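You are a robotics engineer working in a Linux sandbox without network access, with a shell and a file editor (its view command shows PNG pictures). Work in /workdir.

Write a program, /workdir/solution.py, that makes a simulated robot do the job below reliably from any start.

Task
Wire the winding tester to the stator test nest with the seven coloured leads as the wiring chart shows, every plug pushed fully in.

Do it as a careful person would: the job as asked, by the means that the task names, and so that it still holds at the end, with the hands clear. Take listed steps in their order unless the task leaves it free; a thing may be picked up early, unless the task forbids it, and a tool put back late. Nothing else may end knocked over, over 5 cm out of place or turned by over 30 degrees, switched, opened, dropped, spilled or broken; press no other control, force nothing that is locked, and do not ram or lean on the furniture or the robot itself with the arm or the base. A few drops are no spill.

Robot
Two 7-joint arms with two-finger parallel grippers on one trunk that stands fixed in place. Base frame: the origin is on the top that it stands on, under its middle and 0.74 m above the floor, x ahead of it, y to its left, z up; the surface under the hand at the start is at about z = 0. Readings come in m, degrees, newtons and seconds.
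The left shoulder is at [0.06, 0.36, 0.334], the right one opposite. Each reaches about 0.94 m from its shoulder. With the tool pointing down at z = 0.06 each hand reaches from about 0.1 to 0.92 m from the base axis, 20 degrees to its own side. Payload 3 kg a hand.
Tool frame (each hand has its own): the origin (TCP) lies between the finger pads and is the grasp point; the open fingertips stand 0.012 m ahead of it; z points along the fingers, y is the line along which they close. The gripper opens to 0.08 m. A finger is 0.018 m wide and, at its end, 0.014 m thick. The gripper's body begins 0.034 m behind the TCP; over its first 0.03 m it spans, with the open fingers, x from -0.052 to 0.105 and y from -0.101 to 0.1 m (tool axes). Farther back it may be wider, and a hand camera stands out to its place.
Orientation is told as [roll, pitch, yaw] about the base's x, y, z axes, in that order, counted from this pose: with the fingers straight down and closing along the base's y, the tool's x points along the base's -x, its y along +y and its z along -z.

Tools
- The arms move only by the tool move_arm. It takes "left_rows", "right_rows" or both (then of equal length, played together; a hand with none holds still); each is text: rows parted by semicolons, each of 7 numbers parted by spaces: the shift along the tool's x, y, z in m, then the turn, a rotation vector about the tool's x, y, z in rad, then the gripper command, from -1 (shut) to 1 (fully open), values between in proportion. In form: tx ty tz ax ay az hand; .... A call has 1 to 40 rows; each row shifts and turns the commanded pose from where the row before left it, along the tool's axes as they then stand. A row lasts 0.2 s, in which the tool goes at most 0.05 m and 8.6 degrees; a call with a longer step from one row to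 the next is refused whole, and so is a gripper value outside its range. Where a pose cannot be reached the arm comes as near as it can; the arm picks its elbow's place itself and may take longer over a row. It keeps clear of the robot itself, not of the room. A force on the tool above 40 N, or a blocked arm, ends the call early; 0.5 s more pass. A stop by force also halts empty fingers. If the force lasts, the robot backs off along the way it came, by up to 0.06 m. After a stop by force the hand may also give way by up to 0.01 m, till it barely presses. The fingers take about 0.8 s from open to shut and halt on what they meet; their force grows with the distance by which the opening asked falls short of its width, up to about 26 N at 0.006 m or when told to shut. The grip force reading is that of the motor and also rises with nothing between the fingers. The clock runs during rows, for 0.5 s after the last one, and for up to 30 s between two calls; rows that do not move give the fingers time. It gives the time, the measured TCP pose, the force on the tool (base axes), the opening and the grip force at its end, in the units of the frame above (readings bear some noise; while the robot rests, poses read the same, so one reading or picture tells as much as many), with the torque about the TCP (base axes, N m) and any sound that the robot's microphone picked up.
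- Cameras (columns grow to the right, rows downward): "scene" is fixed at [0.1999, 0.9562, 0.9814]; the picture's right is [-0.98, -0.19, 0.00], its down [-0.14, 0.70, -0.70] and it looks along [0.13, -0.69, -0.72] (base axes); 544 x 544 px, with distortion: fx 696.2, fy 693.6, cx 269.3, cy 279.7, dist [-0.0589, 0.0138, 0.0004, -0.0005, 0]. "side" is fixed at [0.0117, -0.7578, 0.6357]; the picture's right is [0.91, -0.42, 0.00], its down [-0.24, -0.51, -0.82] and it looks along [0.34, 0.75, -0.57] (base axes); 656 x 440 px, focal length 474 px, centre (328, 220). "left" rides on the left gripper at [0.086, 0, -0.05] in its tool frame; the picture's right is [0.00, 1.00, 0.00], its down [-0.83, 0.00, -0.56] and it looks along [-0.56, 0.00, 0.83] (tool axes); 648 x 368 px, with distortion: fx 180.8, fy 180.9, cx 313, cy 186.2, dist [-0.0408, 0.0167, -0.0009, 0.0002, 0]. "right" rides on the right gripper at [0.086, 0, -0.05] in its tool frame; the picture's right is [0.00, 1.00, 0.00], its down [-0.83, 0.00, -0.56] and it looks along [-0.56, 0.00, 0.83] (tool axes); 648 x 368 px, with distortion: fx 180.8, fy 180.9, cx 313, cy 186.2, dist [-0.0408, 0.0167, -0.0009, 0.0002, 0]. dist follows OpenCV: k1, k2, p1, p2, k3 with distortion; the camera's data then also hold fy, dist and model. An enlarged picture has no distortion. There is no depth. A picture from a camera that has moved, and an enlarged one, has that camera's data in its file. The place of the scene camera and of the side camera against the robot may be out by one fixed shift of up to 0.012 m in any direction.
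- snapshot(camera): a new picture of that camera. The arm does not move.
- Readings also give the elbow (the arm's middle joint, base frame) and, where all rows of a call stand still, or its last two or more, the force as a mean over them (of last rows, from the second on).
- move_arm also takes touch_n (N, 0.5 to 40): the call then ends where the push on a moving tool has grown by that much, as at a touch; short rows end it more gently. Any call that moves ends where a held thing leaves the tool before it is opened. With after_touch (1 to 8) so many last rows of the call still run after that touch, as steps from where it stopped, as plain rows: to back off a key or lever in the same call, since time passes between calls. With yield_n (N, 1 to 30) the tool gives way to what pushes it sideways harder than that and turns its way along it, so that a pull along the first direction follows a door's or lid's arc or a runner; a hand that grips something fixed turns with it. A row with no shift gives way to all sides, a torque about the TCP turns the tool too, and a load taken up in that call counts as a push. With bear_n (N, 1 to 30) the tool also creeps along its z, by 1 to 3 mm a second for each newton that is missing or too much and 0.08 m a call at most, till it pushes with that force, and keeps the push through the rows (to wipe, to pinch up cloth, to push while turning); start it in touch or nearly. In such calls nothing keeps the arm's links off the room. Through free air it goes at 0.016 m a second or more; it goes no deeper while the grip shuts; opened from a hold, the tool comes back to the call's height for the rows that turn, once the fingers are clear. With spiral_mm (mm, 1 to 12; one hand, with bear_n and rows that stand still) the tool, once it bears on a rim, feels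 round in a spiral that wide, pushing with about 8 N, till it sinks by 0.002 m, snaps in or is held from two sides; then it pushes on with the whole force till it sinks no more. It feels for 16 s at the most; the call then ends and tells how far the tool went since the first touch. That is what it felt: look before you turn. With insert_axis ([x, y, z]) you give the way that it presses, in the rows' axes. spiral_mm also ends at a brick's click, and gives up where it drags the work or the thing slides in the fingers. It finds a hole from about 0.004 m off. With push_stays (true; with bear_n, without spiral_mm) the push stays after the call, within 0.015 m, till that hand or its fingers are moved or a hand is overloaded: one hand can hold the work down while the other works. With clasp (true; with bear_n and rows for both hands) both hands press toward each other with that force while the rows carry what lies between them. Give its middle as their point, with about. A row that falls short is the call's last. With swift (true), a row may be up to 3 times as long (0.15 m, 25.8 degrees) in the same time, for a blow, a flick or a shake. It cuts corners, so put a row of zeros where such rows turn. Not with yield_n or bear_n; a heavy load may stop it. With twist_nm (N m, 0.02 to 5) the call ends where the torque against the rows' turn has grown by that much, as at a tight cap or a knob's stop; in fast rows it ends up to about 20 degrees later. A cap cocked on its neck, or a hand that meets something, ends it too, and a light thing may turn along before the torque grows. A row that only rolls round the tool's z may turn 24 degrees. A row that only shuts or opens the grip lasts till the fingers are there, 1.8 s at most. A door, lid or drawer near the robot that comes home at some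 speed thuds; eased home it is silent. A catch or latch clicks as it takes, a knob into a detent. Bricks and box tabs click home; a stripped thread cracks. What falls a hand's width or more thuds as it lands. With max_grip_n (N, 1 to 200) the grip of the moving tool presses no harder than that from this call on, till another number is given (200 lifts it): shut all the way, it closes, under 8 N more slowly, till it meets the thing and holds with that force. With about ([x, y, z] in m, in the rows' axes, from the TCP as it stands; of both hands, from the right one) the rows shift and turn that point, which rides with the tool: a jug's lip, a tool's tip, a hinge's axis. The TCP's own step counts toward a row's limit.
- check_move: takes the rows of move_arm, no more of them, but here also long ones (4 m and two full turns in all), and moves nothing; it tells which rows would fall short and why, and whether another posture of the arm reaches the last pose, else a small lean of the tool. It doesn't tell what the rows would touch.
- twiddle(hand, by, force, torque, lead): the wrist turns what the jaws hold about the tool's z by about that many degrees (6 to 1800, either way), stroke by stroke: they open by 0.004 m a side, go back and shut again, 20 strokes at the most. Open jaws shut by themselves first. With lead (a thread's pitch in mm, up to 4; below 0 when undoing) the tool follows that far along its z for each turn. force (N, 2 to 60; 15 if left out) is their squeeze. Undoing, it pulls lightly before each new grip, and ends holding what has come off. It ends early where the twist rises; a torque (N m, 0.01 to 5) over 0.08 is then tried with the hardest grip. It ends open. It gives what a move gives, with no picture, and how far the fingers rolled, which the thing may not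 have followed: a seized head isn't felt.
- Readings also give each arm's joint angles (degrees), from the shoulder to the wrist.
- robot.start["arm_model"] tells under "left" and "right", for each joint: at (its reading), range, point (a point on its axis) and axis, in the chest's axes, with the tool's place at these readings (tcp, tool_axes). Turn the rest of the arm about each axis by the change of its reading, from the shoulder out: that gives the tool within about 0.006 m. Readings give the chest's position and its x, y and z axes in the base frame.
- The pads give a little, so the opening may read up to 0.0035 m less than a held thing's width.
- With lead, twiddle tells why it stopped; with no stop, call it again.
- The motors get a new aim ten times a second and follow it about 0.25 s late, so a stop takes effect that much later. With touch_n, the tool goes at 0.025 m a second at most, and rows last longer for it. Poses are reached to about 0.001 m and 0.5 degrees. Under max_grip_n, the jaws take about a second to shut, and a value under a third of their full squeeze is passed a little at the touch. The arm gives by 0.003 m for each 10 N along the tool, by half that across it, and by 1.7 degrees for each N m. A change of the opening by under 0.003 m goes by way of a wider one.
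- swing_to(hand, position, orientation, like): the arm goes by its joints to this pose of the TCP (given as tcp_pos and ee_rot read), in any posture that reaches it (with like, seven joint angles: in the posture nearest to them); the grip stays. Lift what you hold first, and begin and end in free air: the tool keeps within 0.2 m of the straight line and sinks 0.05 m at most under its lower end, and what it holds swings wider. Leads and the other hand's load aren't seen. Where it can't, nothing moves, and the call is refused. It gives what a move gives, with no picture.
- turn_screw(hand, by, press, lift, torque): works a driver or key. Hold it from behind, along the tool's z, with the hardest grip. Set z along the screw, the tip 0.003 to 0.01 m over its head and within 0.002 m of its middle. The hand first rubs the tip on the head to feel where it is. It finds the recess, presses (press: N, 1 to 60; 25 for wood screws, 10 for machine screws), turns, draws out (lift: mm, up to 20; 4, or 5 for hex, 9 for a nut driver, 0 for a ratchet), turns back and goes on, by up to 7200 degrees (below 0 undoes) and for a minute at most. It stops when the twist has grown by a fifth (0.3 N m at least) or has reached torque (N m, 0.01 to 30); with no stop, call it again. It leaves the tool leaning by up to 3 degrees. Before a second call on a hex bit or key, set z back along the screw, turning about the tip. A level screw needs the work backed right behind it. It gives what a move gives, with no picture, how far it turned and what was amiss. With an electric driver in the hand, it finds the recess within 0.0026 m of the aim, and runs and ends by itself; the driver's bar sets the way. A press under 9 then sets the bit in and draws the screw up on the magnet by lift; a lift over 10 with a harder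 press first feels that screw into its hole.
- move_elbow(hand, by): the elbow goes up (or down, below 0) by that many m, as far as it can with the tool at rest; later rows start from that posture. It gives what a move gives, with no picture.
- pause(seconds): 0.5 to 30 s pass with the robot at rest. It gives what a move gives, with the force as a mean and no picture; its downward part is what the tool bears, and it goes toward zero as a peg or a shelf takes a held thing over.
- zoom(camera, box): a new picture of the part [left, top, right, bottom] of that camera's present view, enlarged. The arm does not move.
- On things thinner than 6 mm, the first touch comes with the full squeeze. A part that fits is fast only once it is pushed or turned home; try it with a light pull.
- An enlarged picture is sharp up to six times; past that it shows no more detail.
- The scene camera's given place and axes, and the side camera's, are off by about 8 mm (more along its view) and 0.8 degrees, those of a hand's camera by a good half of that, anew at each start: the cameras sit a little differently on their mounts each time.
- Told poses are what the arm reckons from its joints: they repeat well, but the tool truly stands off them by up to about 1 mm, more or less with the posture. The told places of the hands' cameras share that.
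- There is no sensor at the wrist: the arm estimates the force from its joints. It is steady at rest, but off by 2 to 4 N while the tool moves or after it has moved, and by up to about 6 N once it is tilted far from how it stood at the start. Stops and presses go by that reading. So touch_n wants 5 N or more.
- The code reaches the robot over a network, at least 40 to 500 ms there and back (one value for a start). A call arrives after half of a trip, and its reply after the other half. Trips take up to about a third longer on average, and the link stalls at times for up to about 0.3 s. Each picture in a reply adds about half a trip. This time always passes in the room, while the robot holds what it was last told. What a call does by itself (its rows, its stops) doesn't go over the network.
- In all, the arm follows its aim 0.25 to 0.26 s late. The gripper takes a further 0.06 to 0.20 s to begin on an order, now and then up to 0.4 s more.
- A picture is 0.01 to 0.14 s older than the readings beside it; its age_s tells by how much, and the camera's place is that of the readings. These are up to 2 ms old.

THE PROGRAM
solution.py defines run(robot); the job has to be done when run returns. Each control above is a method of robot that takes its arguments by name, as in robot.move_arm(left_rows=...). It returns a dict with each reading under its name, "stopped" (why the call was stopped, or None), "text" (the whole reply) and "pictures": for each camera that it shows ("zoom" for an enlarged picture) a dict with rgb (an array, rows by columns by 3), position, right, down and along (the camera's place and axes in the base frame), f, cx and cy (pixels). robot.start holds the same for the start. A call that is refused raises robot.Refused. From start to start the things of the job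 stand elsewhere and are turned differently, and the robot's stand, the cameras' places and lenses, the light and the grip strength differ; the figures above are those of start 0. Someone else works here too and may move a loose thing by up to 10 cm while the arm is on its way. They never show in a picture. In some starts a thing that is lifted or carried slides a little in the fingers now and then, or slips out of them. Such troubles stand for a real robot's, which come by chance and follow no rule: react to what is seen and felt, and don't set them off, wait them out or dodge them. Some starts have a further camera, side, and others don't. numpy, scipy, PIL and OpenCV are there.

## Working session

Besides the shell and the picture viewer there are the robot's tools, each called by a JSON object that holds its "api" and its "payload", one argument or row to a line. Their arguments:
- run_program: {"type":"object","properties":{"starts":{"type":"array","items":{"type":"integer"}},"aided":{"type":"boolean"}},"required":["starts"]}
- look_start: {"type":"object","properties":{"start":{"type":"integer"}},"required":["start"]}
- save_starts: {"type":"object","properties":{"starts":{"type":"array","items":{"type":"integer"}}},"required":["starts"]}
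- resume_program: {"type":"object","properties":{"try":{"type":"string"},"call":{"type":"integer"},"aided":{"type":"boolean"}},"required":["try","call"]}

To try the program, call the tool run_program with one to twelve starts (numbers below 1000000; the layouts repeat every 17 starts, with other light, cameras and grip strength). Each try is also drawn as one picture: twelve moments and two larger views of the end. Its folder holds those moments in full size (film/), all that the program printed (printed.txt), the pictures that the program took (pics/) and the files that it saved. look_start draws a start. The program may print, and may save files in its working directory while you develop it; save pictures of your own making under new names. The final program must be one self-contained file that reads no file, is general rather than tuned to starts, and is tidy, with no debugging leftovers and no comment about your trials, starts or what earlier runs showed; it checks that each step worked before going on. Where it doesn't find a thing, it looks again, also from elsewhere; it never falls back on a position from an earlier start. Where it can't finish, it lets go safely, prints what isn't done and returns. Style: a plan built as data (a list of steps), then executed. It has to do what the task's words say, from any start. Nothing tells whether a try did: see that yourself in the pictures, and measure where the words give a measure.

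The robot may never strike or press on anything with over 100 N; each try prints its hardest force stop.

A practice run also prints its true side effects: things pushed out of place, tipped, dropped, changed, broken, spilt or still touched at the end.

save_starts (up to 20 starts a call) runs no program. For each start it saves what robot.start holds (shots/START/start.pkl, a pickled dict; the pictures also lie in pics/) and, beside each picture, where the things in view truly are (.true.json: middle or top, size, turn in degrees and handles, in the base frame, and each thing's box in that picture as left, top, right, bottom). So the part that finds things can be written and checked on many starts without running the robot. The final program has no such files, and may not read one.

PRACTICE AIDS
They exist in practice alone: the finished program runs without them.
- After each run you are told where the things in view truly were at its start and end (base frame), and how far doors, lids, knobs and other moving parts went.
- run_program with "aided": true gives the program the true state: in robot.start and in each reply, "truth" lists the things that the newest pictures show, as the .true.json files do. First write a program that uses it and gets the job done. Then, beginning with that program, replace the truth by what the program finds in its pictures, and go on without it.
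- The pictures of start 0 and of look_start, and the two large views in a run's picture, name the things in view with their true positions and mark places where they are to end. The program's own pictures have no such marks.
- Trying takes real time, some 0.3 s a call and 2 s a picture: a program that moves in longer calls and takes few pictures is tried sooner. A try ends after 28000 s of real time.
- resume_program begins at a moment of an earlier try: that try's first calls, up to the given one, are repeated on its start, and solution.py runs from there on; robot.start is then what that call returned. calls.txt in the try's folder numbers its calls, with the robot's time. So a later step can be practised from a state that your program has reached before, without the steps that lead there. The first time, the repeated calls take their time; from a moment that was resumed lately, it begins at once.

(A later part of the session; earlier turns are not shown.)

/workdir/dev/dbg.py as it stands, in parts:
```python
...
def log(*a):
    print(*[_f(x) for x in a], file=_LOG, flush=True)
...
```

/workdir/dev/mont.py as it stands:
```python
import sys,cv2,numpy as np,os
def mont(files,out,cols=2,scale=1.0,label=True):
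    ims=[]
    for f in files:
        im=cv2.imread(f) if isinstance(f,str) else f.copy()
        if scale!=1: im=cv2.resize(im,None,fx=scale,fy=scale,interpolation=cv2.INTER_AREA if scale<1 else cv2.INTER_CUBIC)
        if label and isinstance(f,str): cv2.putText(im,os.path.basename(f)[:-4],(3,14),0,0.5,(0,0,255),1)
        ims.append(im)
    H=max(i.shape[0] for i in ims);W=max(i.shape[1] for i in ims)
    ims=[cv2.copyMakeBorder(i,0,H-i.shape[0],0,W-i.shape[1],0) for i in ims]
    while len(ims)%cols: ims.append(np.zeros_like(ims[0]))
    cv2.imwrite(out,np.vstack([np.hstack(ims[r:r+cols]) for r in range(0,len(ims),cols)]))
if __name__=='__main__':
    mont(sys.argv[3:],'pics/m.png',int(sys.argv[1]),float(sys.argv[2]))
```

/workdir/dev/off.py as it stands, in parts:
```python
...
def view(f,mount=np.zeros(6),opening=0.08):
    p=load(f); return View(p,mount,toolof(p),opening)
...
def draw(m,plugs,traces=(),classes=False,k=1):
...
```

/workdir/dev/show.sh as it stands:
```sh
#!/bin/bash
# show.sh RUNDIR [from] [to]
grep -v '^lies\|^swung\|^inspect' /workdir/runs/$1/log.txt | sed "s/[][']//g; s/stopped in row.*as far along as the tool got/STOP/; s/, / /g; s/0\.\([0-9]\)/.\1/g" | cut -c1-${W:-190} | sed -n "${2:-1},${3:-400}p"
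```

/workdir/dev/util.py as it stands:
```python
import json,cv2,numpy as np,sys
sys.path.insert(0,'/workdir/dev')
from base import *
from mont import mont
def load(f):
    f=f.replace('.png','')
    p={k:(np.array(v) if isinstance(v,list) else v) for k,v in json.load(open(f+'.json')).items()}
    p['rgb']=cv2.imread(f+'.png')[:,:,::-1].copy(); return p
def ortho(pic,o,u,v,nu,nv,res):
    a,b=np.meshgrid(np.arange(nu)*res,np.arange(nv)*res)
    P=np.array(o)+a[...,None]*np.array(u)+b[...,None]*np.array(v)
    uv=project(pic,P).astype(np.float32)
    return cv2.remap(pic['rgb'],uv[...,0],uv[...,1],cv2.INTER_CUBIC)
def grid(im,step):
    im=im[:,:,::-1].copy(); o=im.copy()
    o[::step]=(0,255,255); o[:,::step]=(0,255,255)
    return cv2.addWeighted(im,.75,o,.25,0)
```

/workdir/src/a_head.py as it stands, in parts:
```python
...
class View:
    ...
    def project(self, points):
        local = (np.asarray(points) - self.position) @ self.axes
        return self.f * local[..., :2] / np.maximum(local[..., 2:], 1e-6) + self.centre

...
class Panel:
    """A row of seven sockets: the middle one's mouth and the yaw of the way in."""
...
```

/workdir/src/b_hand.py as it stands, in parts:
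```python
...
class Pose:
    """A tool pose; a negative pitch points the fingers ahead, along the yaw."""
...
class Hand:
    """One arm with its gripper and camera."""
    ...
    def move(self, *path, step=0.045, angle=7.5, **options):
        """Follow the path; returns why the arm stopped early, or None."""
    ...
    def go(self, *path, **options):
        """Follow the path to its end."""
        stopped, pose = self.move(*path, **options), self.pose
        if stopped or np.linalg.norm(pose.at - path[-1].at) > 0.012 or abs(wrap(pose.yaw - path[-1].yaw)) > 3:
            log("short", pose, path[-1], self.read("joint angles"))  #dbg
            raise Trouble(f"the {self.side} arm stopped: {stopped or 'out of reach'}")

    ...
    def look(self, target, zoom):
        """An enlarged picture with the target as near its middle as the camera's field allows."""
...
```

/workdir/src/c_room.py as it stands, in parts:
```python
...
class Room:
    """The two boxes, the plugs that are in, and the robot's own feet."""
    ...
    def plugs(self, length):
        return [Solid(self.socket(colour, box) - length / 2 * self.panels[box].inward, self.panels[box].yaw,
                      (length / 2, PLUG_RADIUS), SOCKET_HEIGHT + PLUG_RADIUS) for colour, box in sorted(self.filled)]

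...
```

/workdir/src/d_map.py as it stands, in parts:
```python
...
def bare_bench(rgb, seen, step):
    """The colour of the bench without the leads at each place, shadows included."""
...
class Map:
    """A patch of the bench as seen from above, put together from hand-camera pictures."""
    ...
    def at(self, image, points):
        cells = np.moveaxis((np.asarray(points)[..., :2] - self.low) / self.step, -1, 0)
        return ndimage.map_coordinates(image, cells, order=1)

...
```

```bash
cd /workdir; W=230 dev/show.sh 009_start6 | grep -v '^hover\|^grip\|^held0' | sed -n 121,170p; cd runs/009_start6; python3 ../../dev/mont.py 1 0.9 map_012.jpg map_048.jpg map_051.jpg; ls /workdir/pics/m.png
```

```text
cable grip .0028 .0004 .0003 -.0001
lay .06 .3243 .3396 .0 9.8 trail .0 Pose(.3249 .2996 .109 y9.8 p.0 r.0) Pose(.3256 .2456 .026 y9.8 p.0 r.0)
shed 0 .0 .0547
== yellow 836.7 Plug(.2154 -.058 y-104.4 s.99) 55 map_054.jpg
held1 6.9 .4 -8.0 69 .0124 Pose(.4021 -.0764 .056 y-.0 p-16.2 r.0) -.1 -.7 .6 108.3 44.5 -47.5 127.4 5.4 2.6 24.1
push True -.011 -.0002 -.0 -2.0 .0 1.7 None .0124
spiral time_s: 891.3
left_tcp_pos: .4186 -.0762 .0621
left_ee_rot: 3.0 -14.8 -2.2
left_ft_force: -.4 -.9 .9
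left_mean force: -7.64 .21 1.2
left_ft_torque: .04 -.23 -.05
left_width: .0124
left_finger_force: 25.2
left_joint angles: 106.1 44.6 -48.5 124.9 44.2 24.8 25.5
 -.0064 .0002 .0053 -.4 -.9 .9 None
seated .4485 -.0764 .0448 .33 .27 .006 90 .422 -.079 .047 86
== red 901.4 Plug(.2729 .3941 y87.5 s1.00) 61 Plug(.2212 -.1749 y-96.1 s.99) 61 map_058.jpg
held1 7.7025 .4597 -11.8 90 .0118 Pose(.4033 -.0445 .0568 y.3 p-15.9 r.1) .6 -.6 1.0 95.7 34.2 -37.5 134.7 29.4 11.4 36.2
push True .0005 .0007 -.0 -.9 -.3 -.7 snap .0118
seated .4485 -.0444 .0448 .27 .354 .006 90 .433 -.044 .045 90
== red 946.1 Plug(.2748 .3683 y71.4 s.99) 46 map_060.jpg
shift right Pose(.2532 .3018 .0152 y108.4 p-16.0 r.0) .07 0 28
cable .0 .0035 .708
cable grip .0031 -.0002 -.0002 -.0005
lay .022 .3243 .3596 .0 78.4 trail .0 Pose(.3163 .3204 .088 y78.4 p.0 r.0) Pose(.3102 .291 .026 y78.4 p.0 r.0)
shed 0 .0 .0
== red 982.5 Plug(.3354 .3551 y69.3 s.99) 45 map_063.jpg
held1 1.0975 .7353 -12.1 90 .0118 Pose(.4029 .2363 .0571 y-.2 p-16.1 r.0) .7 .0 -.1 47.1 45.5 16.5 96.9 -43.6 38.2 92.9
push True -.0018 .0002 -.0003 -1.7 -.5 .9 snap .0118
seated .4482 .2356 .0448 .433 .236 .045 90 .433 -.044 .045 90
== white 1024.1 Plug(.1752 .1596 y94.5 s1.00) 61 Plug(.3054 -.3915 y-75.2 s.92) 61 map_065.jpg
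held1 7.5 -.5 -11.8 90 .0121 Pose(.4025 -.2045 .0568 y-.0 p-16.3 r-.1) .5 -.2 1.6 66.7 4.1 -7.1 106.2 -21.2 27.5 79.8
push True .0005 .0007 -.0005 -.5 .2 1.2 snap .0121
seated .4485 -.2044 .0448 .171 .197 .006 90 .433 -.204 .045 90
== white 1066.6 Plug(.1699 .2104 y91.1 s1.00) 61 map_067.jpg
held1 8.6979 .6304 -11.0 90 .0118 Pose(.4033 .1394 .057 y-.2 p-16.0 r.0) 1.0 -.7 .3 59.1 33.3 -3.5 118.4 -31.4 22.4 85.1
push True -.0004 .0 -.0002 -1.5 -.3 -.4 snap .0118
seated .4482 .1396 .0448 .433 .14 .045 90 .433 -.204 .045 90
/workdir/pics/m.png
```

View /workdir/pics/m.png

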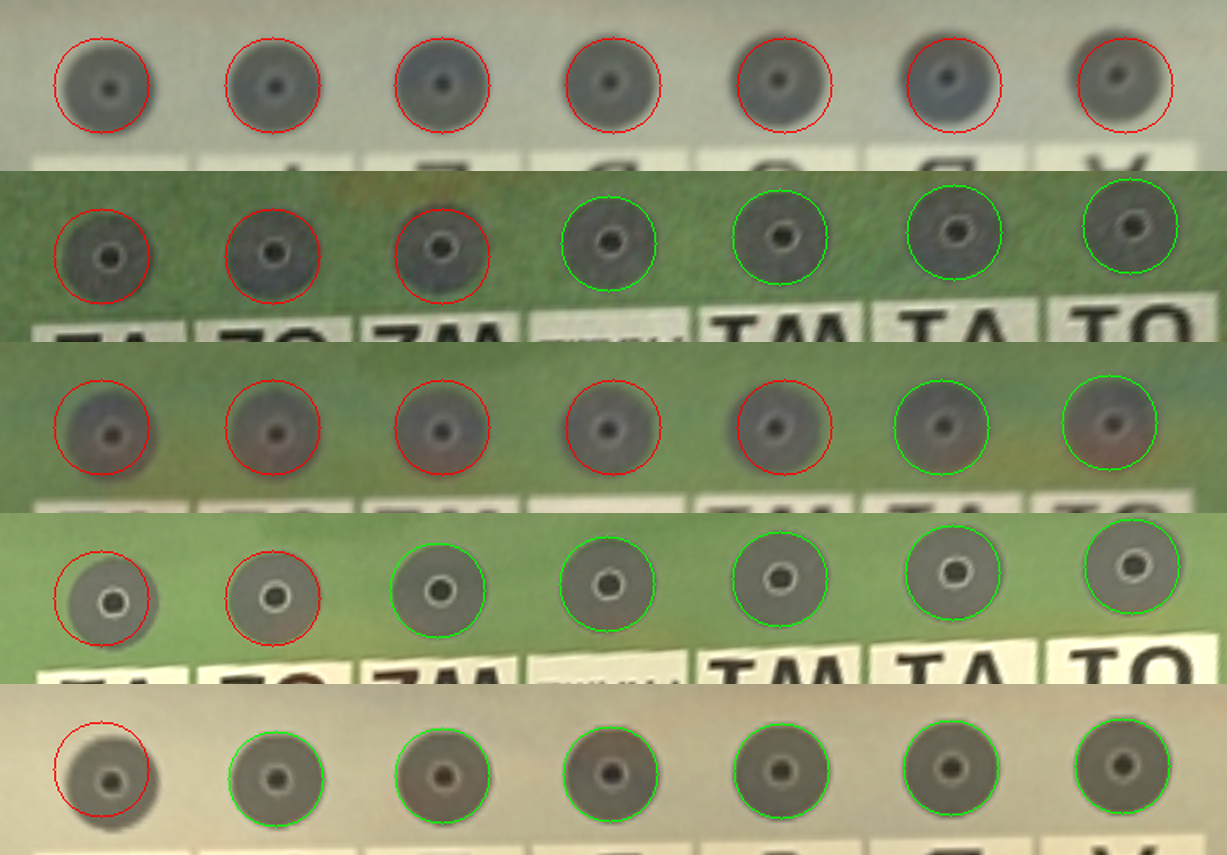

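```bash
cd /workdir; cat dev/mont.py; rm -f runs/009_start6/pics/m.png; python3 dev/mont.py 1 0.8 runs/009_start6/map_012.jpg runs/009_start6/map_048.jpg runs/009_start6/map_051.jpg
```

```text
import sys,cv2,numpy as np,os
def mont(files,out,cols=2,scale=1.0,label=True):
    ims=[]
    for f in files:
        im=cv2.imread(f) if isinstance(f,str) else f.copy()
        if scale!=1: im=cv2.resize(im,None,fx=scale,fy=scale,interpolation=cv2.INTER_AREA if scale<1 else cv2.INTER_CUBIC)
        if label and isinstance(f,str): cv2.putText(im,os.path.basename(f)[:-4],(3,14),0,0.5,(0,0,255),1)
        ims.append(im)
    H=max(i.shape[0] for i in ims);W=max(i.shape[1] for i in ims)
    ims=[cv2.copyMakeBorder(i,0,H-i.shape[0],0,W-i.shape[1],0) for i in ims]
    while len(ims)%cols: ims.append(np.zeros_like(ims[0]))
    cv2.imwrite(out,np.vstack([np.hstack(ims[r:r+cols]) for r in range(0,len(ims),cols)]))
if __name__=='__main__':
    mont(sys.argv[3:],'pics/m.png',int(sys.argv[1]),float(sys.argv[2]))
```

View /workdir/pics/m.png

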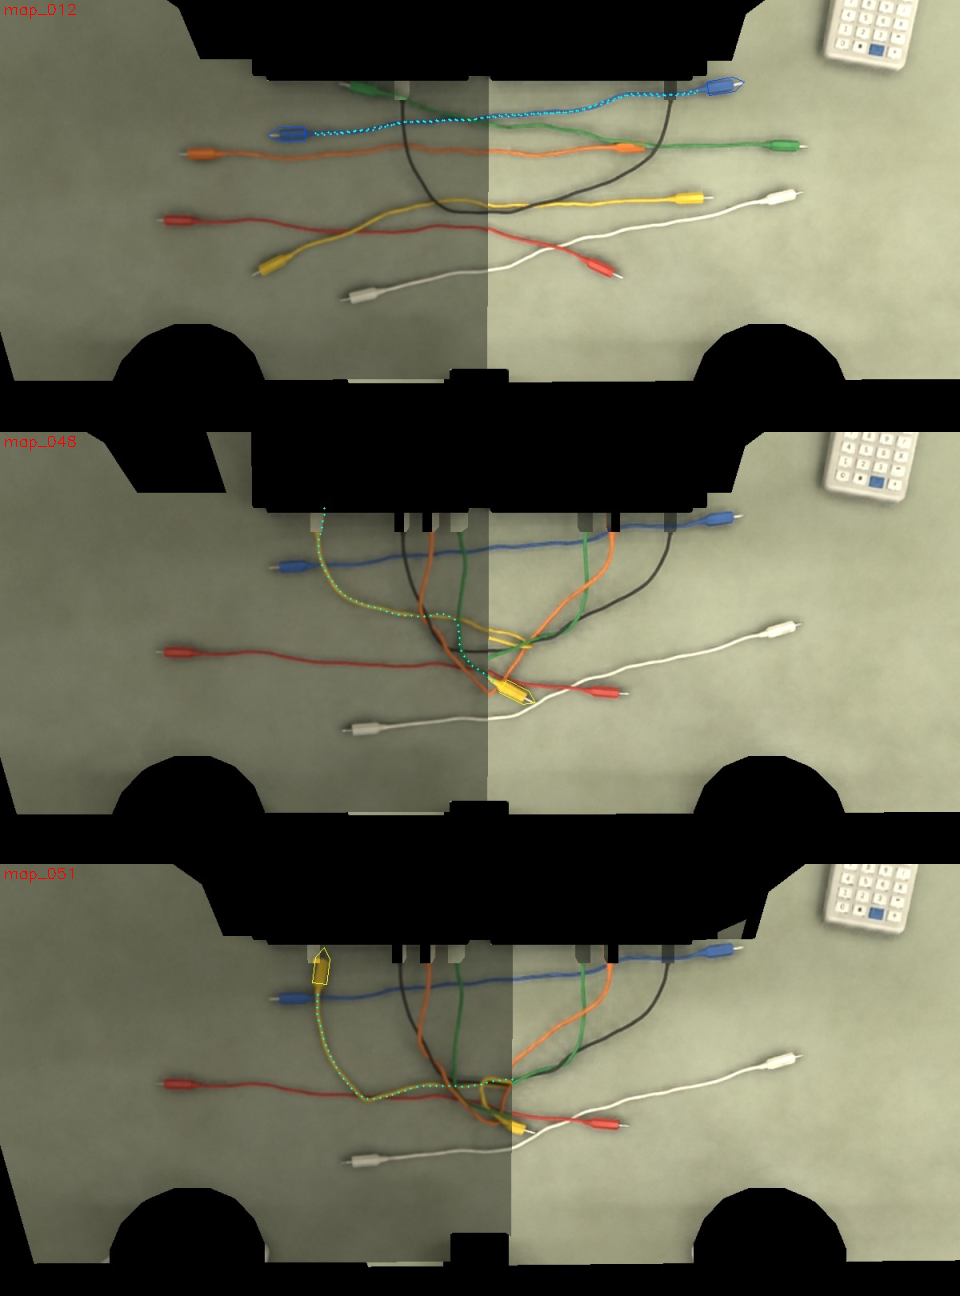

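```bash
cd /workdir; grep -A22 '^spiral' runs/009_start6/log.txt | cut -c1-200 | head -5; grep -n 'spiral' runs/009_start6/calls.txt | cut -c1-300; grep -B3 -A2 'push.*None' runs/009_start3/log.txt | cut -c1-250; ls runs/009_start6/pics | tail -12; grep '^inspect' runs/009_start3/log.txt | cut -c1-900 | tail -2; for s in 0 1 3 6; do echo $s $(grep -c '^shift' runs/009_start$s/log.txt) $(tail -1 runs/009_start$s/calls.txt | cut -c1-80); done; ls -la --time-style=full-iso runs/009_start6/pics | sed -n '4p;$p'
```

```text
spiral time_s: 679.4
left_tcp_pos: [0.4202, -0.172, 0.0584]
left_ee_rot: [0.0, -15.9, -0.1]
left_ft_force: [0.0, -0.5, 0.9]
left_mean force: [-6.73, 0.38, 3.66]
grip 0.0122 [0.001, 0.0006, 0.0004] [-0.4, -2.5, 1.1] [70.5, 24.6, 4.2, 141.7, 51.8, 17.9, -131.8]
held0 []
held1 [] 0.012 Pose([0.4021, -0.1716, 0.0563] y0.3 p-16.2 r-0.1) [1.1, -0.9, 0.6] [103.3, 49.6, -43.4, 111.8, 36.9, 27.5, 40.5]
push True [-0.0035, 0.0006, 0.0008] [1.4, -2.3, -0.9] None 0.012
seated [0.448, -0.1715, 0.0449] []
swung left 265.7 [23.2, -30.1, 0.8, 149.4, 8.5, 79.1, 20.9]
701_zoom.json
701_zoom.png
707_zoom.json
707_zoom.png
710_zoom.json
710_zoom.png
712_zoom.json
712_zoom.png
716_zoom.json
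716_zoom.png
718_zoom.json
718_zoom.png
inspect nest [['white plug', [0.433, 0.14, 0.045]], ['white plug', [0.433, -0.204, 0.045]], ['red plug', [0.433, 0.236, 0.045]], ['red plug', [0.433, -0.044, 0.045]], ['green plug', [0.433, 0.044, 0.045]], ['green plug', [0.433, -0.14, 0.045]], ['black plug', [0.433, 0.108, 0.045]], ['black plug', [0.433, -0.236, 0.045]], ['yellow plug', [0.433, 0.204, 0.045]], ['yellow plug', [0.433, -0.076, 0.045]]]
inspect nest [['white plug', [0.433, 0.14, 0.045]], ['white plug', [0.433, -0.204, 0.045]], ['red plug', [0.433, 0.236, 0.045]], ['red plug', [0.433, -0.044, 0.045]], ['green plug', [0.433, 0.044, 0.045]], ['green plug', [0.433, -0.14, 0.045]], ['black plug', [0.433, 0.108, 0.045]], ['black plug', [0.433, -0.236, 0.045]], ['yellow plug', [0.433, 0.204, 0.045]], ['yellow plug', [0.433, -0.076, 0.045]]]
0 6 532 802.9 s move_arm
1 6 553 895.6 s move_arm
3 7 554 812.2 s move_arm
6 12 661 1130.4 s move_arm
-rw-r--r-- 1 agent agent    273 1970-01-01 00:00:00.000000000 +0000 000_left.json
-rw-r--r-- 1 agent agent 227315 1970-01-01 00:00:00.000000000 +0000 718_zoom.png
```

```bash
cd /workdir; grep -A24 '^spiral' runs/009_start6/log.txt | cut -c1-200 | sed -n 9,13p; ls runs/009_start3/pics | tail -8; python3 dev/mont.py 2 1.0 $(ls runs/009_start3/pics/*zoom.png | tail -4 | tail -2) runs/009_start6/pics/716_zoom.png runs/009_start6/pics/718_zoom.png;  ls -la --time-style=full-iso runs/ | tail -9
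```

```text
left_joint angles: [95.6, 46.7, -37.7, 110.5, 27.4, 25.9, 44.7]
le [-0.0048, 0.0004, 0.0016] [0.0, -0.5, 0.9] None
seated [0.4485, -0.1724, 0.0448] []
swung left 688.5 [23.1, -29.9, 0.9, 149.3, 8.7, 79.0, 20.8]
swung right 691.4 [-4.2, -33.2, 25.8, 148.6, 19.2, 82.4, 9.5]
595_zoom.json
595_zoom.png
598_zoom.json
598_zoom.png
602_zoom.json
602_zoom.png
604_zoom.json
604_zoom.png
drwxr-xr-x  4 agent agent 4096 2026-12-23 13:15:18.063050999 +0000 007_start0
drwxr-xr-x  4 agent agent 4096 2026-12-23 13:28:53.911080817 +0000 008_start0
drwxr-xr-x  4 agent agent 4096 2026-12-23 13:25:25.571073203 +0000 008_start1
drwxr-xr-x  4 agent agent 4096 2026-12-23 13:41:37.139108713 +0000 008_start3
drwxr-xr-x  4 agent agent 4096 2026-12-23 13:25:25.691073207 +0000 008_start6
drwxr-xr-x  4 agent agent 4096 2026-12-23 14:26:45.043207684 +0000 009_start0
drwxr-xr-x  4 agent agent 4096 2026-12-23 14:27:45.855209907 +0000 009_start1
drwxr-xr-x  4 agent agent 4096 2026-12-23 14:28:34.223211675 +0000 009_start3
drwxr-xr-x  4 agent agent 4096 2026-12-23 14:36:25.595228903 +0000 009_start6
```

View /workdir/pics/m.png

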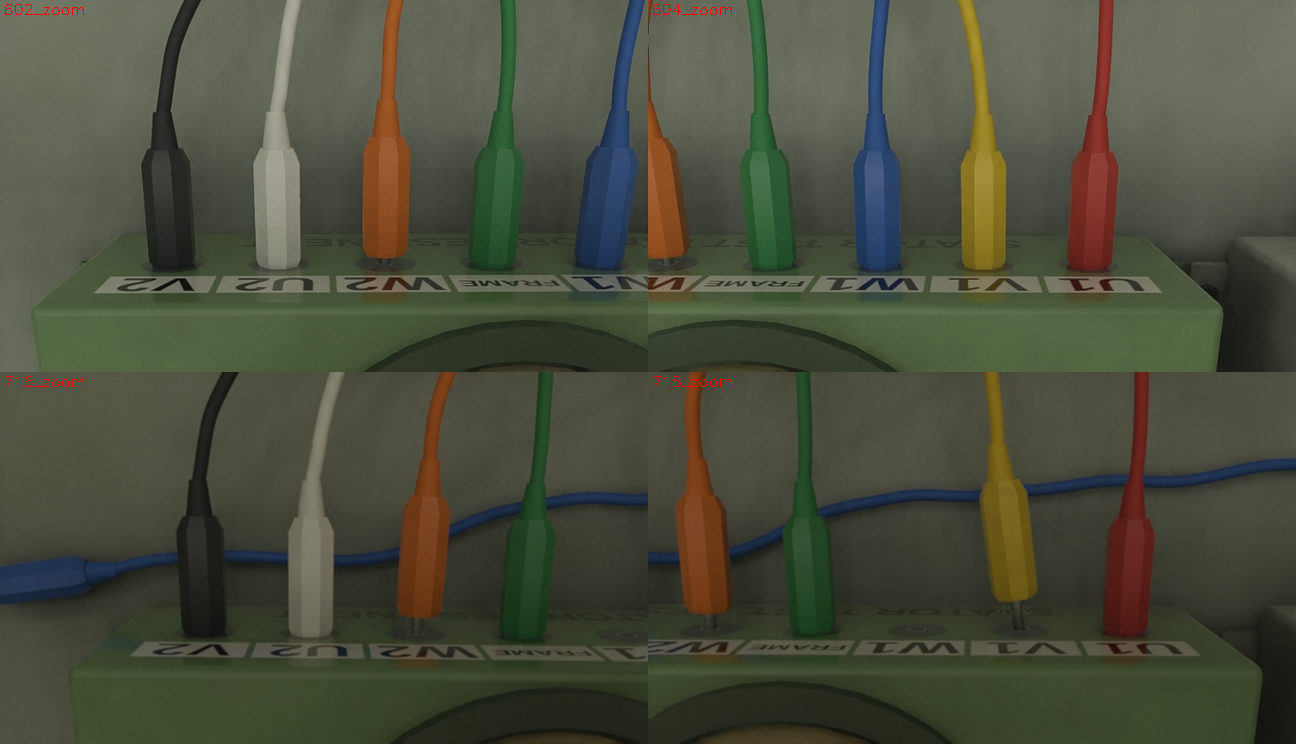

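```bash
cd /workdir; cat > dev/held.py <<'E'
import sys,glob; sys.path.insert(0,'/workdir/dev')
from off import *
def helds(run):
    out=[]
    for f in sorted(glob.glob(f'/workdir/runs/{run}/pics/*_zoom.png')):
        v=view(f)
        t=v.tool
        if abs(t.at[2]-0.057)<0.004 and abs(t.pitch+16)<2 and abs(t.yaw)<3: out.append((f,v))
    return out
if __name__=='__main__':
    ims=[]
    for run,idx in (('009_start6',[0,1,4,5,7,8]),('009_start3',range(14))):
        h=helds(run); print(run,[(i,os.path.basename(f)[:3],round(v.tool.at[1],3)) for i,(f,v) in enumerate(h)]) if 0 else None
        for i in idx:
            f,v=h[i]
            if run=='009_start3' and abs(v.tool.at[1]+0.172)>0.005 and abs(v.tool.at[1]-0.076)>0.005: continue
            im=cv2.imread(f); c=v.project(v.tool.at).astype(int); print(f,c,im.shape,v.tool.at)
            ims.append(cv2.convertScaleAbs(im[:, 164:484],alpha=1.4))
    mont(ims,'/workdir/pics/m.png',4,1.0) if 0 else cv2.imwrite('/workdir/pics/m.png',np.vstack([np.hstack(ims[:4]),np.hstack(ims[4:8])]))
E
python3 dev/held.py
```

```text
/workdir/runs/009_start6/pics/072_zoom.png [323 181] (372, 648, 3) [0.403  0.1073 0.057 ]
/workdir/runs/009_start6/pics/166_zoom.png [323 185] (372, 648, 3) [ 0.4033 -0.2356  0.0579]
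/workdir/runs/009_start6/pics/353_zoom.png [323 181] (372, 648, 3) [0.4036 0.0755 0.0572]
/workdir/runs/009_start6/pics/449_zoom.png [323 185] (372, 648, 3) [ 0.4018 -0.1722  0.0576]
/workdir/runs/009_start6/pics/573_zoom.png [323 185] (372, 648, 3) [ 0.4019 -0.0758  0.0571]
/workdir/runs/009_start6/pics/601_zoom.png [323 185] (372, 648, 3) [ 0.4027 -0.0441  0.0578]
/workdir/runs/009_start3/pics/203_zoom.png [319 189] (372, 648, 3) [ 0.4019 -0.1717  0.0575]
/workdir/runs/009_start3/pics/254_zoom.png [331 173] (372, 648, 3) [0.4011 0.0766 0.0564]
```

View /workdir/pics/m.png

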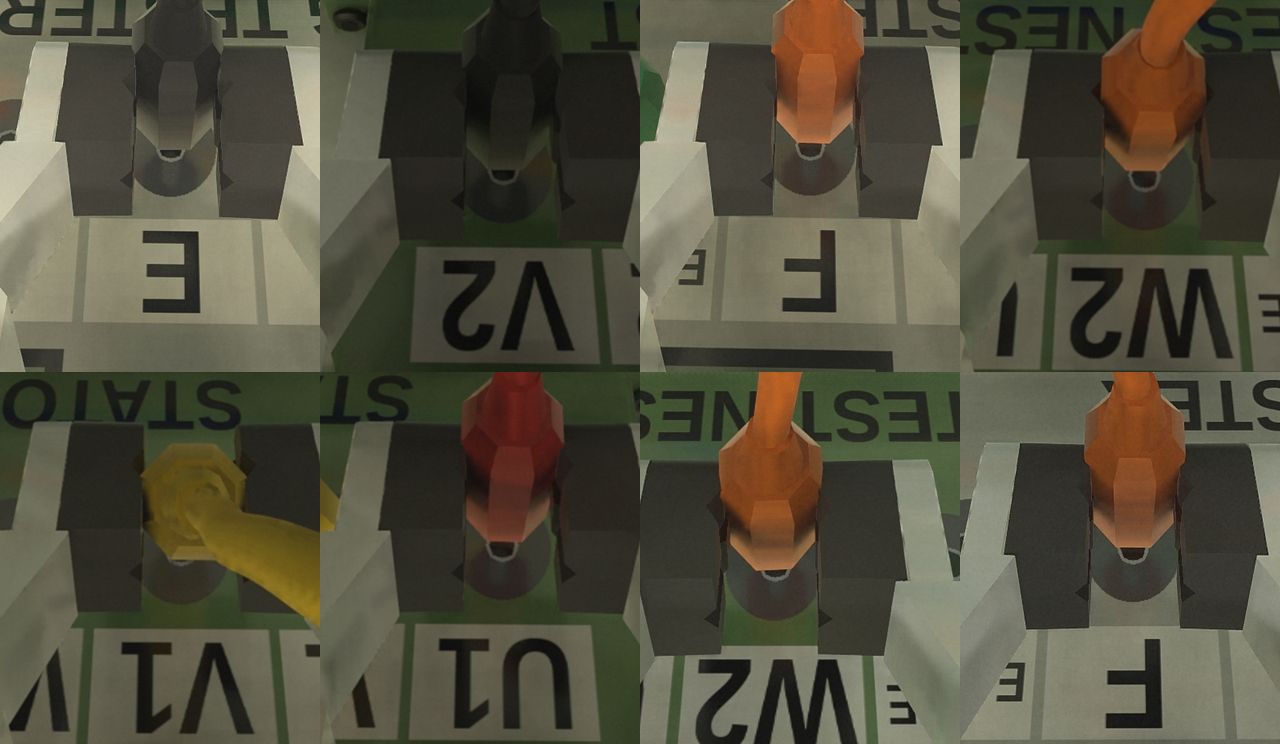

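```bash
cd /workdir; cat > dev/show.sh <<'E'
#!/bin/bash
# show.sh RUNDIR [from] [to]
grep -v '^lies\|^swung\|^inspect' /workdir/runs/$1/log.txt | sed -E "s/[][']//g; s/stopped in row [0-9]+ \([a-z]+ hand\): //; s/\(the readings are.*//; s/, / /g; s/(^|[^0-9])0\.([0-9])/\1.\2/g" | cut -c1-${W:-190} | sed -n "${2:-1},${3:-400}p"
E
dev/show.sh 009_start1 | grep -v '^grip\|^held\|^seated\|^push\|^cable\|^rows' | cut -c1-170
```

```text
boxes {tester: Panel(.4476 .1391 .0451 y-.04) nest: Panel(.4476 -.1408 .0451 y-.01)} {left: .0004 .0024 -.0036 .0018 -.005 .0015 right: -.0059 -.0008 .0042 .0122 -.0047 .
connect yellow connect orange connect blue connect black connect green connect red connect white inspect withdraw
== yellow 66.1 Plug(.4201 .2399 y90.9 s.97) 61 Plug(.4307 -.3333 y-87.7 s.96) 61 map_002.jpg
TROUBLE neither hand can get at the yellow lead
== yellow 74.2 Plug(.4309 -.3335 y-88.0 s.97) 61 Plug(.4199 .2398 y91.5 s.97) 61 map_003.jpg
TROUBLE neither hand can get at the yellow lead
== yellow 82.3 Plug(.4204 .24 y90.3 s.97) 61 Plug(.4311 -.3334 y-87.5 s.97) 61 map_004.jpg
TROUBLE neither hand can get at the yellow lead
== yellow 90.6 Plug(.4309 -.3332 y-88.6 s.98) 61 Plug(.4197 .2404 y90.8 s.97) 61 map_005.jpg
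TROUBLE neither hand can get at the yellow lead
== yellow 99.5 Plug(.4305 -.3335 y-88.0 s.99) 61 Plug(.42 .24 y91.2 s.98) 61 map_006.jpg
TROUBLE neither hand can get at the yellow lead
== orange 107.8 Plug(.3478 -.1627 y-107.7 s1.00) 61 Plug(.391 .4078 y85.1 s.99) 61 map_007.jpg
hover Plug(.391 .4078 y85.1 s.99) Plug(.3894 .4092 y87.2 s1.00)  close_008.jpg
== orange 148.0 Plug(.352 -.2019 y-115.9 s.98) 61 map_009.jpg
shift left Pose(.3818 -.1385 .0152 y18.1 p-16.0 r.0) .07 180 -52
lay .047 .1916 -.0007 .0 -146.7 trail .0 Pose(.2251 .0212 .088 y33.3 p.0 r.0) Pose(.2501 .0377 .026 y33.3 p.0 r.0)
shed 0 .0 .0
== orange 181.1 Plug(.2097 .0374 y171.4 s.99) 46 map_012.jpg
hover Plug(.2097 .0374 y171.4 s.99) Plug(.2062 .0381 y171.6 s1.00)  close_013.jpg
== blue 229.2 Plug(.3318 .2845 y94.2 s1.00) 61 Plug(.3758 -.2858 y-83.6 s1.00) 61 map_014.jpg
shift right Pose(.3364 .2226 .0132 y122.2 p.0 r.0) .062 0 28
lay .032 .3118 .2992 .0 107.1 trail .0 Pose(.3235 .261 .088 y107.1 p.0 r.0) Pose(.33 .2399 .026 y107.1 p.0 r.0)
shed 0 .0 .0
== blue 262.7 Plug(.313 .3006 y109.2 s1.00) 61 Plug(.3716 -.2618 y-88.1 s1.00) 61 map_017.jpg
hover Plug(.313 .3006 y109.2 s1.00) Plug(.3108 .3038 y109.9 s1.00)  close_018.jpg
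== blue 306.6 Plug(.3797 -.2644 y-83.4 s.99) 61 map_019.jpg
shift left Pose(.3686 -.147 .0152 y-28.4 p-16.0 r.0) .118 0 52
lay .062 .197 -.1681 .0 -103.6 trail .0282 Pose(.2064 -.1292 .0963 y-103.6 p.0 r.0) Pose(.2247 -.0534 .026 y-103.6 p.0 r.0)
short Pose(.3424 -.1426 .0735 y-47.2 p-11.7 r.1) Pose(.2064 -.1292 .0963 y-103.6 p.0 r.0) 38.7 29.5 18.7 126.4 -38.3 17.3 43.0
TROUBLE the left arm stopped: the force on the tool passed its limit at 46 N 
== blue 333.6 Plug(.3996 -.2513 y-54.2 s1.00) 61 map_022.jpg
shift left Pose(.3633 -.201 .0152 y-5.2 p-16.0 r.0) .062 0 52
lay .076 .3716 .0192 .0 -5.5 trail .0 Pose(.3318 .023 .088 y-5.5 p.0 r.0) Pose(.3099 .0251 .026 y-5.5 p.0 r.0)
shed 0 .0 .0
== blue 369.4 Plug(.3607 -.0197 y-10.6 s.98) 61 map_025.jpg
hover Plug(.3607 -.0197 y-10.6 s.98) Plug(.3624 -.0205 y-8.8 s1.00)  close_026.jpg
== black 406.2 Plug(.3028 .3811 y86.4 s.91) 61 Plug(.2917 -.1903 y-91.4 s.87) 61 map_027.jpg
hover Plug(.3028 .3811 y86.4 s.91) Plug(.3015 .3839 y87.2 s.88) .301 .366 .006 90 .292 -.174 .006 90 close_028.jpg
== black 447.2 Plug(.2953 -.2476 y-101.6 s.90) 61 map_029.jpg
hover Plug(.2953 -.2476 y-101.6 s.90) Plug(.3029 -.2045 y75.7 s.59) .433 .108 .045 90 .297 -.232 .006 90 close_030.jpg
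TROUBLE the black plug is no longer there
== black 465.5 Plug(.2955 -.2478 y-101.3 s.93) 61 map_031.jpg
hover Plug(.2955 -.2478 y-101.3 s.93) Plug(.303 -.2045 y76.1 s.55) .433 .108 .045 90 .297 -.232 .006 90 close_032.jpg
TROUBLE the black plug is no longer there
== black 483.1 Plug(.2952 -.2473 y-101.5 s.92) 61 map_033.jpg
hover Plug(.2952 -.2473 y-101.5 s.92) None .433 .108 .045 90 .297 -.232 .006 90 close_034.jpg
TROUBLE the black plug is no longer there
== black 501.2 Plug(.2954 -.2479 y-101.3 s.94) 61 map_035.jpg
hover Plug(.2954 -.2479 y-101.3 s.94) Plug(.3028 -.2045 y75.2 s.56) .433 .108 .045 90 .297 -.232 .006 90 close_036.jpg
TROUBLE the black plug is no longer there
== black 519.0 Plug(.2953 -.2475 y-101.6 s.92) 61 map_037.jpg
hover Plug(.2953 -.2475 y-101.6 s.92) Plug(.2948 -.2563 y-95.1 s.46) .433 .108 .045 90 .297 -.232 .006 90 close_038.jpg
== green 560.8 Plug(.2658 -.3266 y-90.5 s1.00) 61 Plug(.2659 .2451 y90.5 s1.00) 61 map_039.jpg
hover Plug(.2659 .2451 y90.5 s1.00) Plug(.2654 .2483 y91.0 s1.00) .266 .23 .006 90 .266 -.31 .006 90 close_040.jpg
== green 602.1 Plug(.2661 -.3307 y-92.7 s1.00) 61 map_041.jpg
shift left Pose(.269 -.2688 .0132 y-92.7 p.0 r.0) .062 0 0
lay .017 .3235 -.3608 .0 -77.6 trail .0 Pose(.3149 -.3217 .088 y-77.6 p.0 r.0) Pose(.3102 -.3002 .026 y-77.6 p.0 r.0)
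shed 0 .0 .0
== green 634.9 Plug(.3306 -.3623 y-69.3 s1.00) 61 map_044.jpg
hover Plug(.3306 -.3623 y-69.3 s1.00) Plug(.33 -.3638 y-69.4 s1.00) .433 .044 .045 90 .324 -.346 .006 90 close_045.jpg
== red 675.2 Plug(.2533 -.2256 y-86.6 s1.00) 61 Plug(.2548 .3464 y88.5 s1.00) 61 map_046.jpg
hover Plug(.2533 -.2256 y-86.6 s1.00) Plug(.2527 -.2282 y-86.4 s1.00) .254 .33 .006 90 .252 -.21 .006 90 close_047.jpg
== red 716.7 Plug(.2669 .3851 y75.8 s1.00) 61 map_048.jpg
shift right Pose(.2446 .2938 .0152 y112.8 p-16.0 r.0) .094 0 28
lay .023 .2878 .2792 .0 82.7 trail .0 Pose(.2827 .2395 .109 y82.7 p.0 r.0) Pose(.2758 .186 .026 y82.7 p.0 r.0)
shed 0 .0 .0422
== red 751.5 Plug(.3127 .274 y51.1 s1.00) 61 map_051.jpg
hover Plug(.3127 .274 y51.1 s1.00) Plug(.3136 .2759 y51.5 s1.00) .302 .262 .006 90 .433 -.044 .045 90 close_052.jpg
== white 791.5 Plug(.1932 .3487 y84.9 s.99) 61 Plug(.1415 -.22 y-96.8 s.99) 61 map_053.jpg
hover Plug(.1415 -.22 y-96.8 s.99) Plug(.1411 -.2221 y-96.2 s.99) .192 .334 .006 90 .143 -.204 .006 90 close_054.jpg
== white 833.0 Plug(.1762 .2255 y97.0 s.98) 61 map_055.jpg
hover Plug(.1762 .2255 y97.0 s.98) Plug(.1761 .2294 y96.4 s.92) .178 .211 .006 90 .433 -.204 .045 90 close_056.jpg
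```

```bash
cd /workdir; python3 - <<'E'
import cv2,numpy as np
r='runs/009_start1/'
a=cv2.imread(r+'map_019.jpg')[60:460,100:1100]
b=np.hstack([cv2.imread(r+f'close_{k:03d}.jpg') for k in (28,30,34,38)])
b=cv2.copyMakeBorder(b,0,0,0,1000-b.shape[1],0)
cv2.imwrite('pics/m.png',np.vstack([a,b]))
E
```

```text
(no output)
```

View /workdir/pics/m.png

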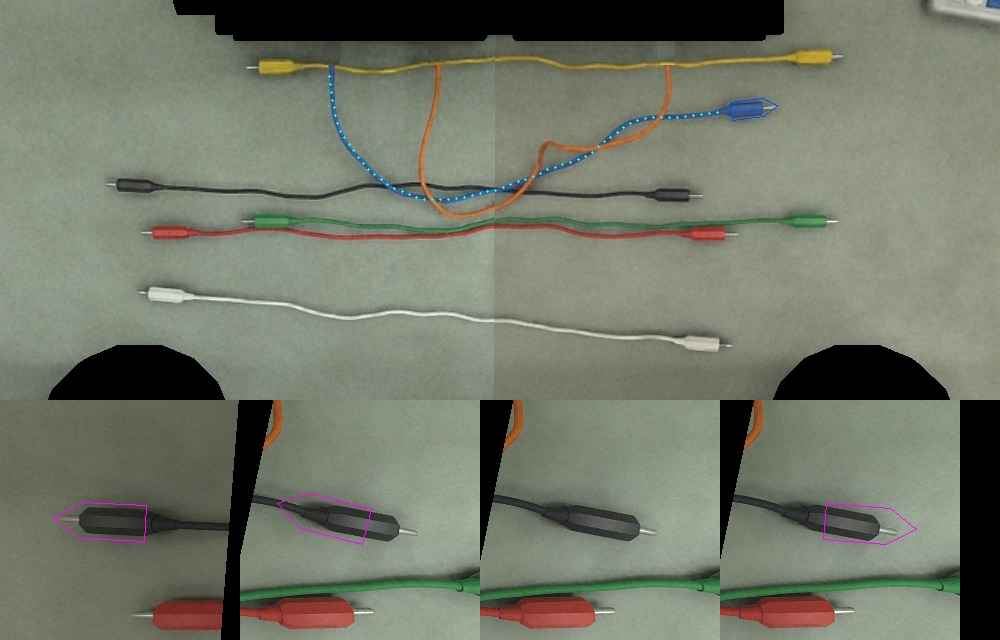

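```bash
cd /workdir; grep -A3 'shift left Pose(\[0.3686' runs/009_start1/log.txt | cut -c1-150; cat > /tmp/t.py <<'E'
import sys,glob; sys.path.insert(0,'/workdir/dev')
from off import *
room=Room({'tester':Panel(np.array([.4476,.1391,.0451]),0),'nest':Panel(np.array([.4476,-.1408,.0451]),0)})
ims=[]
for f in sorted(glob.glob('runs/009_start1/pics/*_zoom.png')):
    v=view(f,np.array([.0004,.0024,-.0036,.0018,-.005,.0015]),0.025)
    if np.linalg.norm(v.tool.at-[0.30,-0.225,0.115])<0.02:
        m=Map([v],room,np.array([.297,-.232,0]),np.array([.06,.06]),0.0005)
        p=m.plugs('black',2); print(f,v.tool.at,p)
        rgb=m.rgb; b=bare_bench(rgb,m.seen,0.0005)
        print(rgb[120,120],b[120,120])
        ims+= [draw(m,p),draw(m,p,classes=True),np.clip(b[::-1,::-1,::-1]*1.3,0,255).astype(np.uint8)]
        if len(ims)>=6: break
cv2.imwrite('pics/m.png',np.vstack([np.hstack(ims[:3]),np.hstack(ims[3:])]))
E
python3 /tmp/t.py
```

```text
shift left Pose([0.3686, -0.147, 0.0152] y-28.4 p-16.0 r0.0) 0.118 0 52
cable 0.0005 0.002 0.6997
cable grip 0.0032 [-0.0008, -0.0001, -0.0006]
lay 0.062 [0.197, -0.1681, 0.0] -103.6 trail 0.0282 Pose([0.2064, -0.1292, 0.0963] y-103.6 p0.0 r0.0) Pose([0.2247, -0.0534, 0.026] y-103.6 p0.0 r0.0)
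runs/009_start1/pics/329_zoom.png [ 0.3001 -0.2241  0.1177] [Plug(colour='black', face=array([ 0.3035, -0.2014,  0.0065]), yaw=np.float64(74.0711986473255), score=0.4876435399055481)]
[71.3516 76.7188 72.1445] [100.9074 107.9614  96.804 ]
runs/009_start1/pics/340_zoom.png [ 0.3003 -0.2242  0.114 ] [Plug(colour='black', face=array([ 0.3043, -0.2011,  0.0065]), yaw=np.float64(77.58538985620385), score=0.4724230170249939)]
[70.7891 74.625  72.6055] [ 96.554  103.4892  93.0633]
```

View /workdir/pics/m.png

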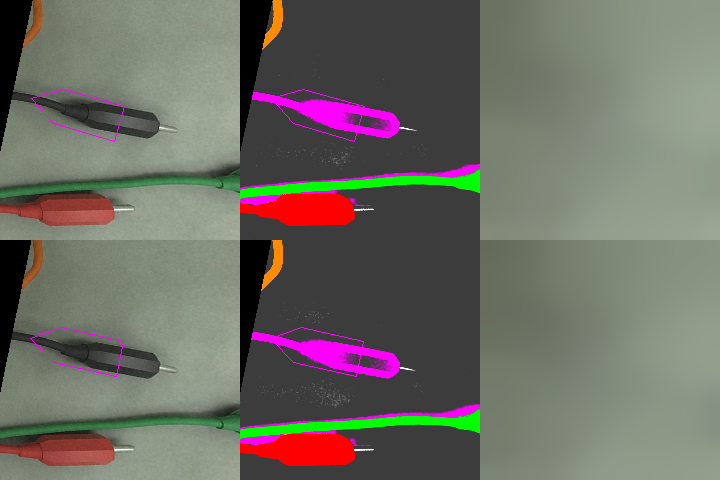

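```bash
cd /workdir; ls shots | tr '\n' ' '; python3 - <<'E'
import json,glob
for s in range(17):
    fs=glob.glob(f'/workdir/shots/{s}/pics/*scene*.true.json')
    if not fs: print(s,'none'); continue
    t=json.load(open(fs[0])); t=t if isinstance(t,list) else t.get('things',t)
    print(s,[(x['name'][:14],x.get('centre') or x.get('top')) for x in t if 'plug' not in x['name'] and 'lead' not in x['name']])
E
```

```text
0 1 10 11 12 13 14 15 16 2 3 4 5 6 7 8 9 0 []
1 []
2 []
3 []
4 []
5 []
6 []
7 []
8 []
9 []
10 []
11 []
12 []
13 []
14 []
15 []
16 []
```

```bash
cd /workdir; cat > solution.py <<'E'
import sys
E
cat src/a_head.py src/b_hand.py > solution.py; cat >> solution.py <<'E'
def log(*a): pass
def run(robot):
    h = Hand(robot, "left")
    h.go(Pose([0.5, 0.05, 0.36], 0, -20))
    v = h.look(np.array([0.6, 0.0, 0.1]), 1.5)
E
python3 dev/mont.py 6 0.4 $(for s in 0 1 2 3 4 5 6 7 8 9 10 11 12 13 14 15 16; do ls shots/$s/pics/*scene.png; done)
```

```text
(no output)
```

View /workdir/pics/m.png

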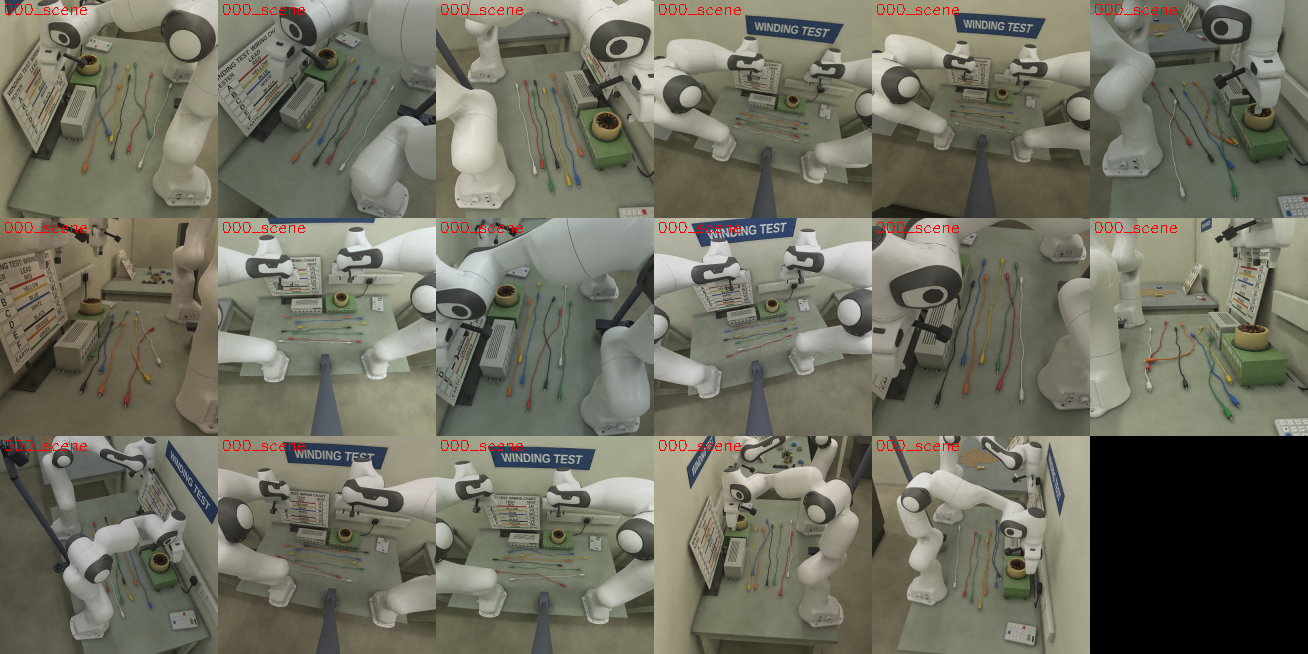

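```bash
cd /workdir; cat src/a_head.py src/b_hand.py > solution.py; cat >> solution.py <<'E'
def log(*a): pass
def run(robot):
    h = Hand(robot, "left")
    h.opening = 0.08
    h.move(Pose([0.40, 0.16, 0.33], 0, -10), Pose([0.38, 0.05, 0.25], 0, -40))
    v = h.look(np.array([0.6, 0.1, 0.2]), 1.6)
    h.move(Pose([0.33, 0.0, 0.17], 0, -30))
    v = h.look(np.array([0.45, 0.0, 0.05]), 1.15)
E
```

```text
(no output)
```

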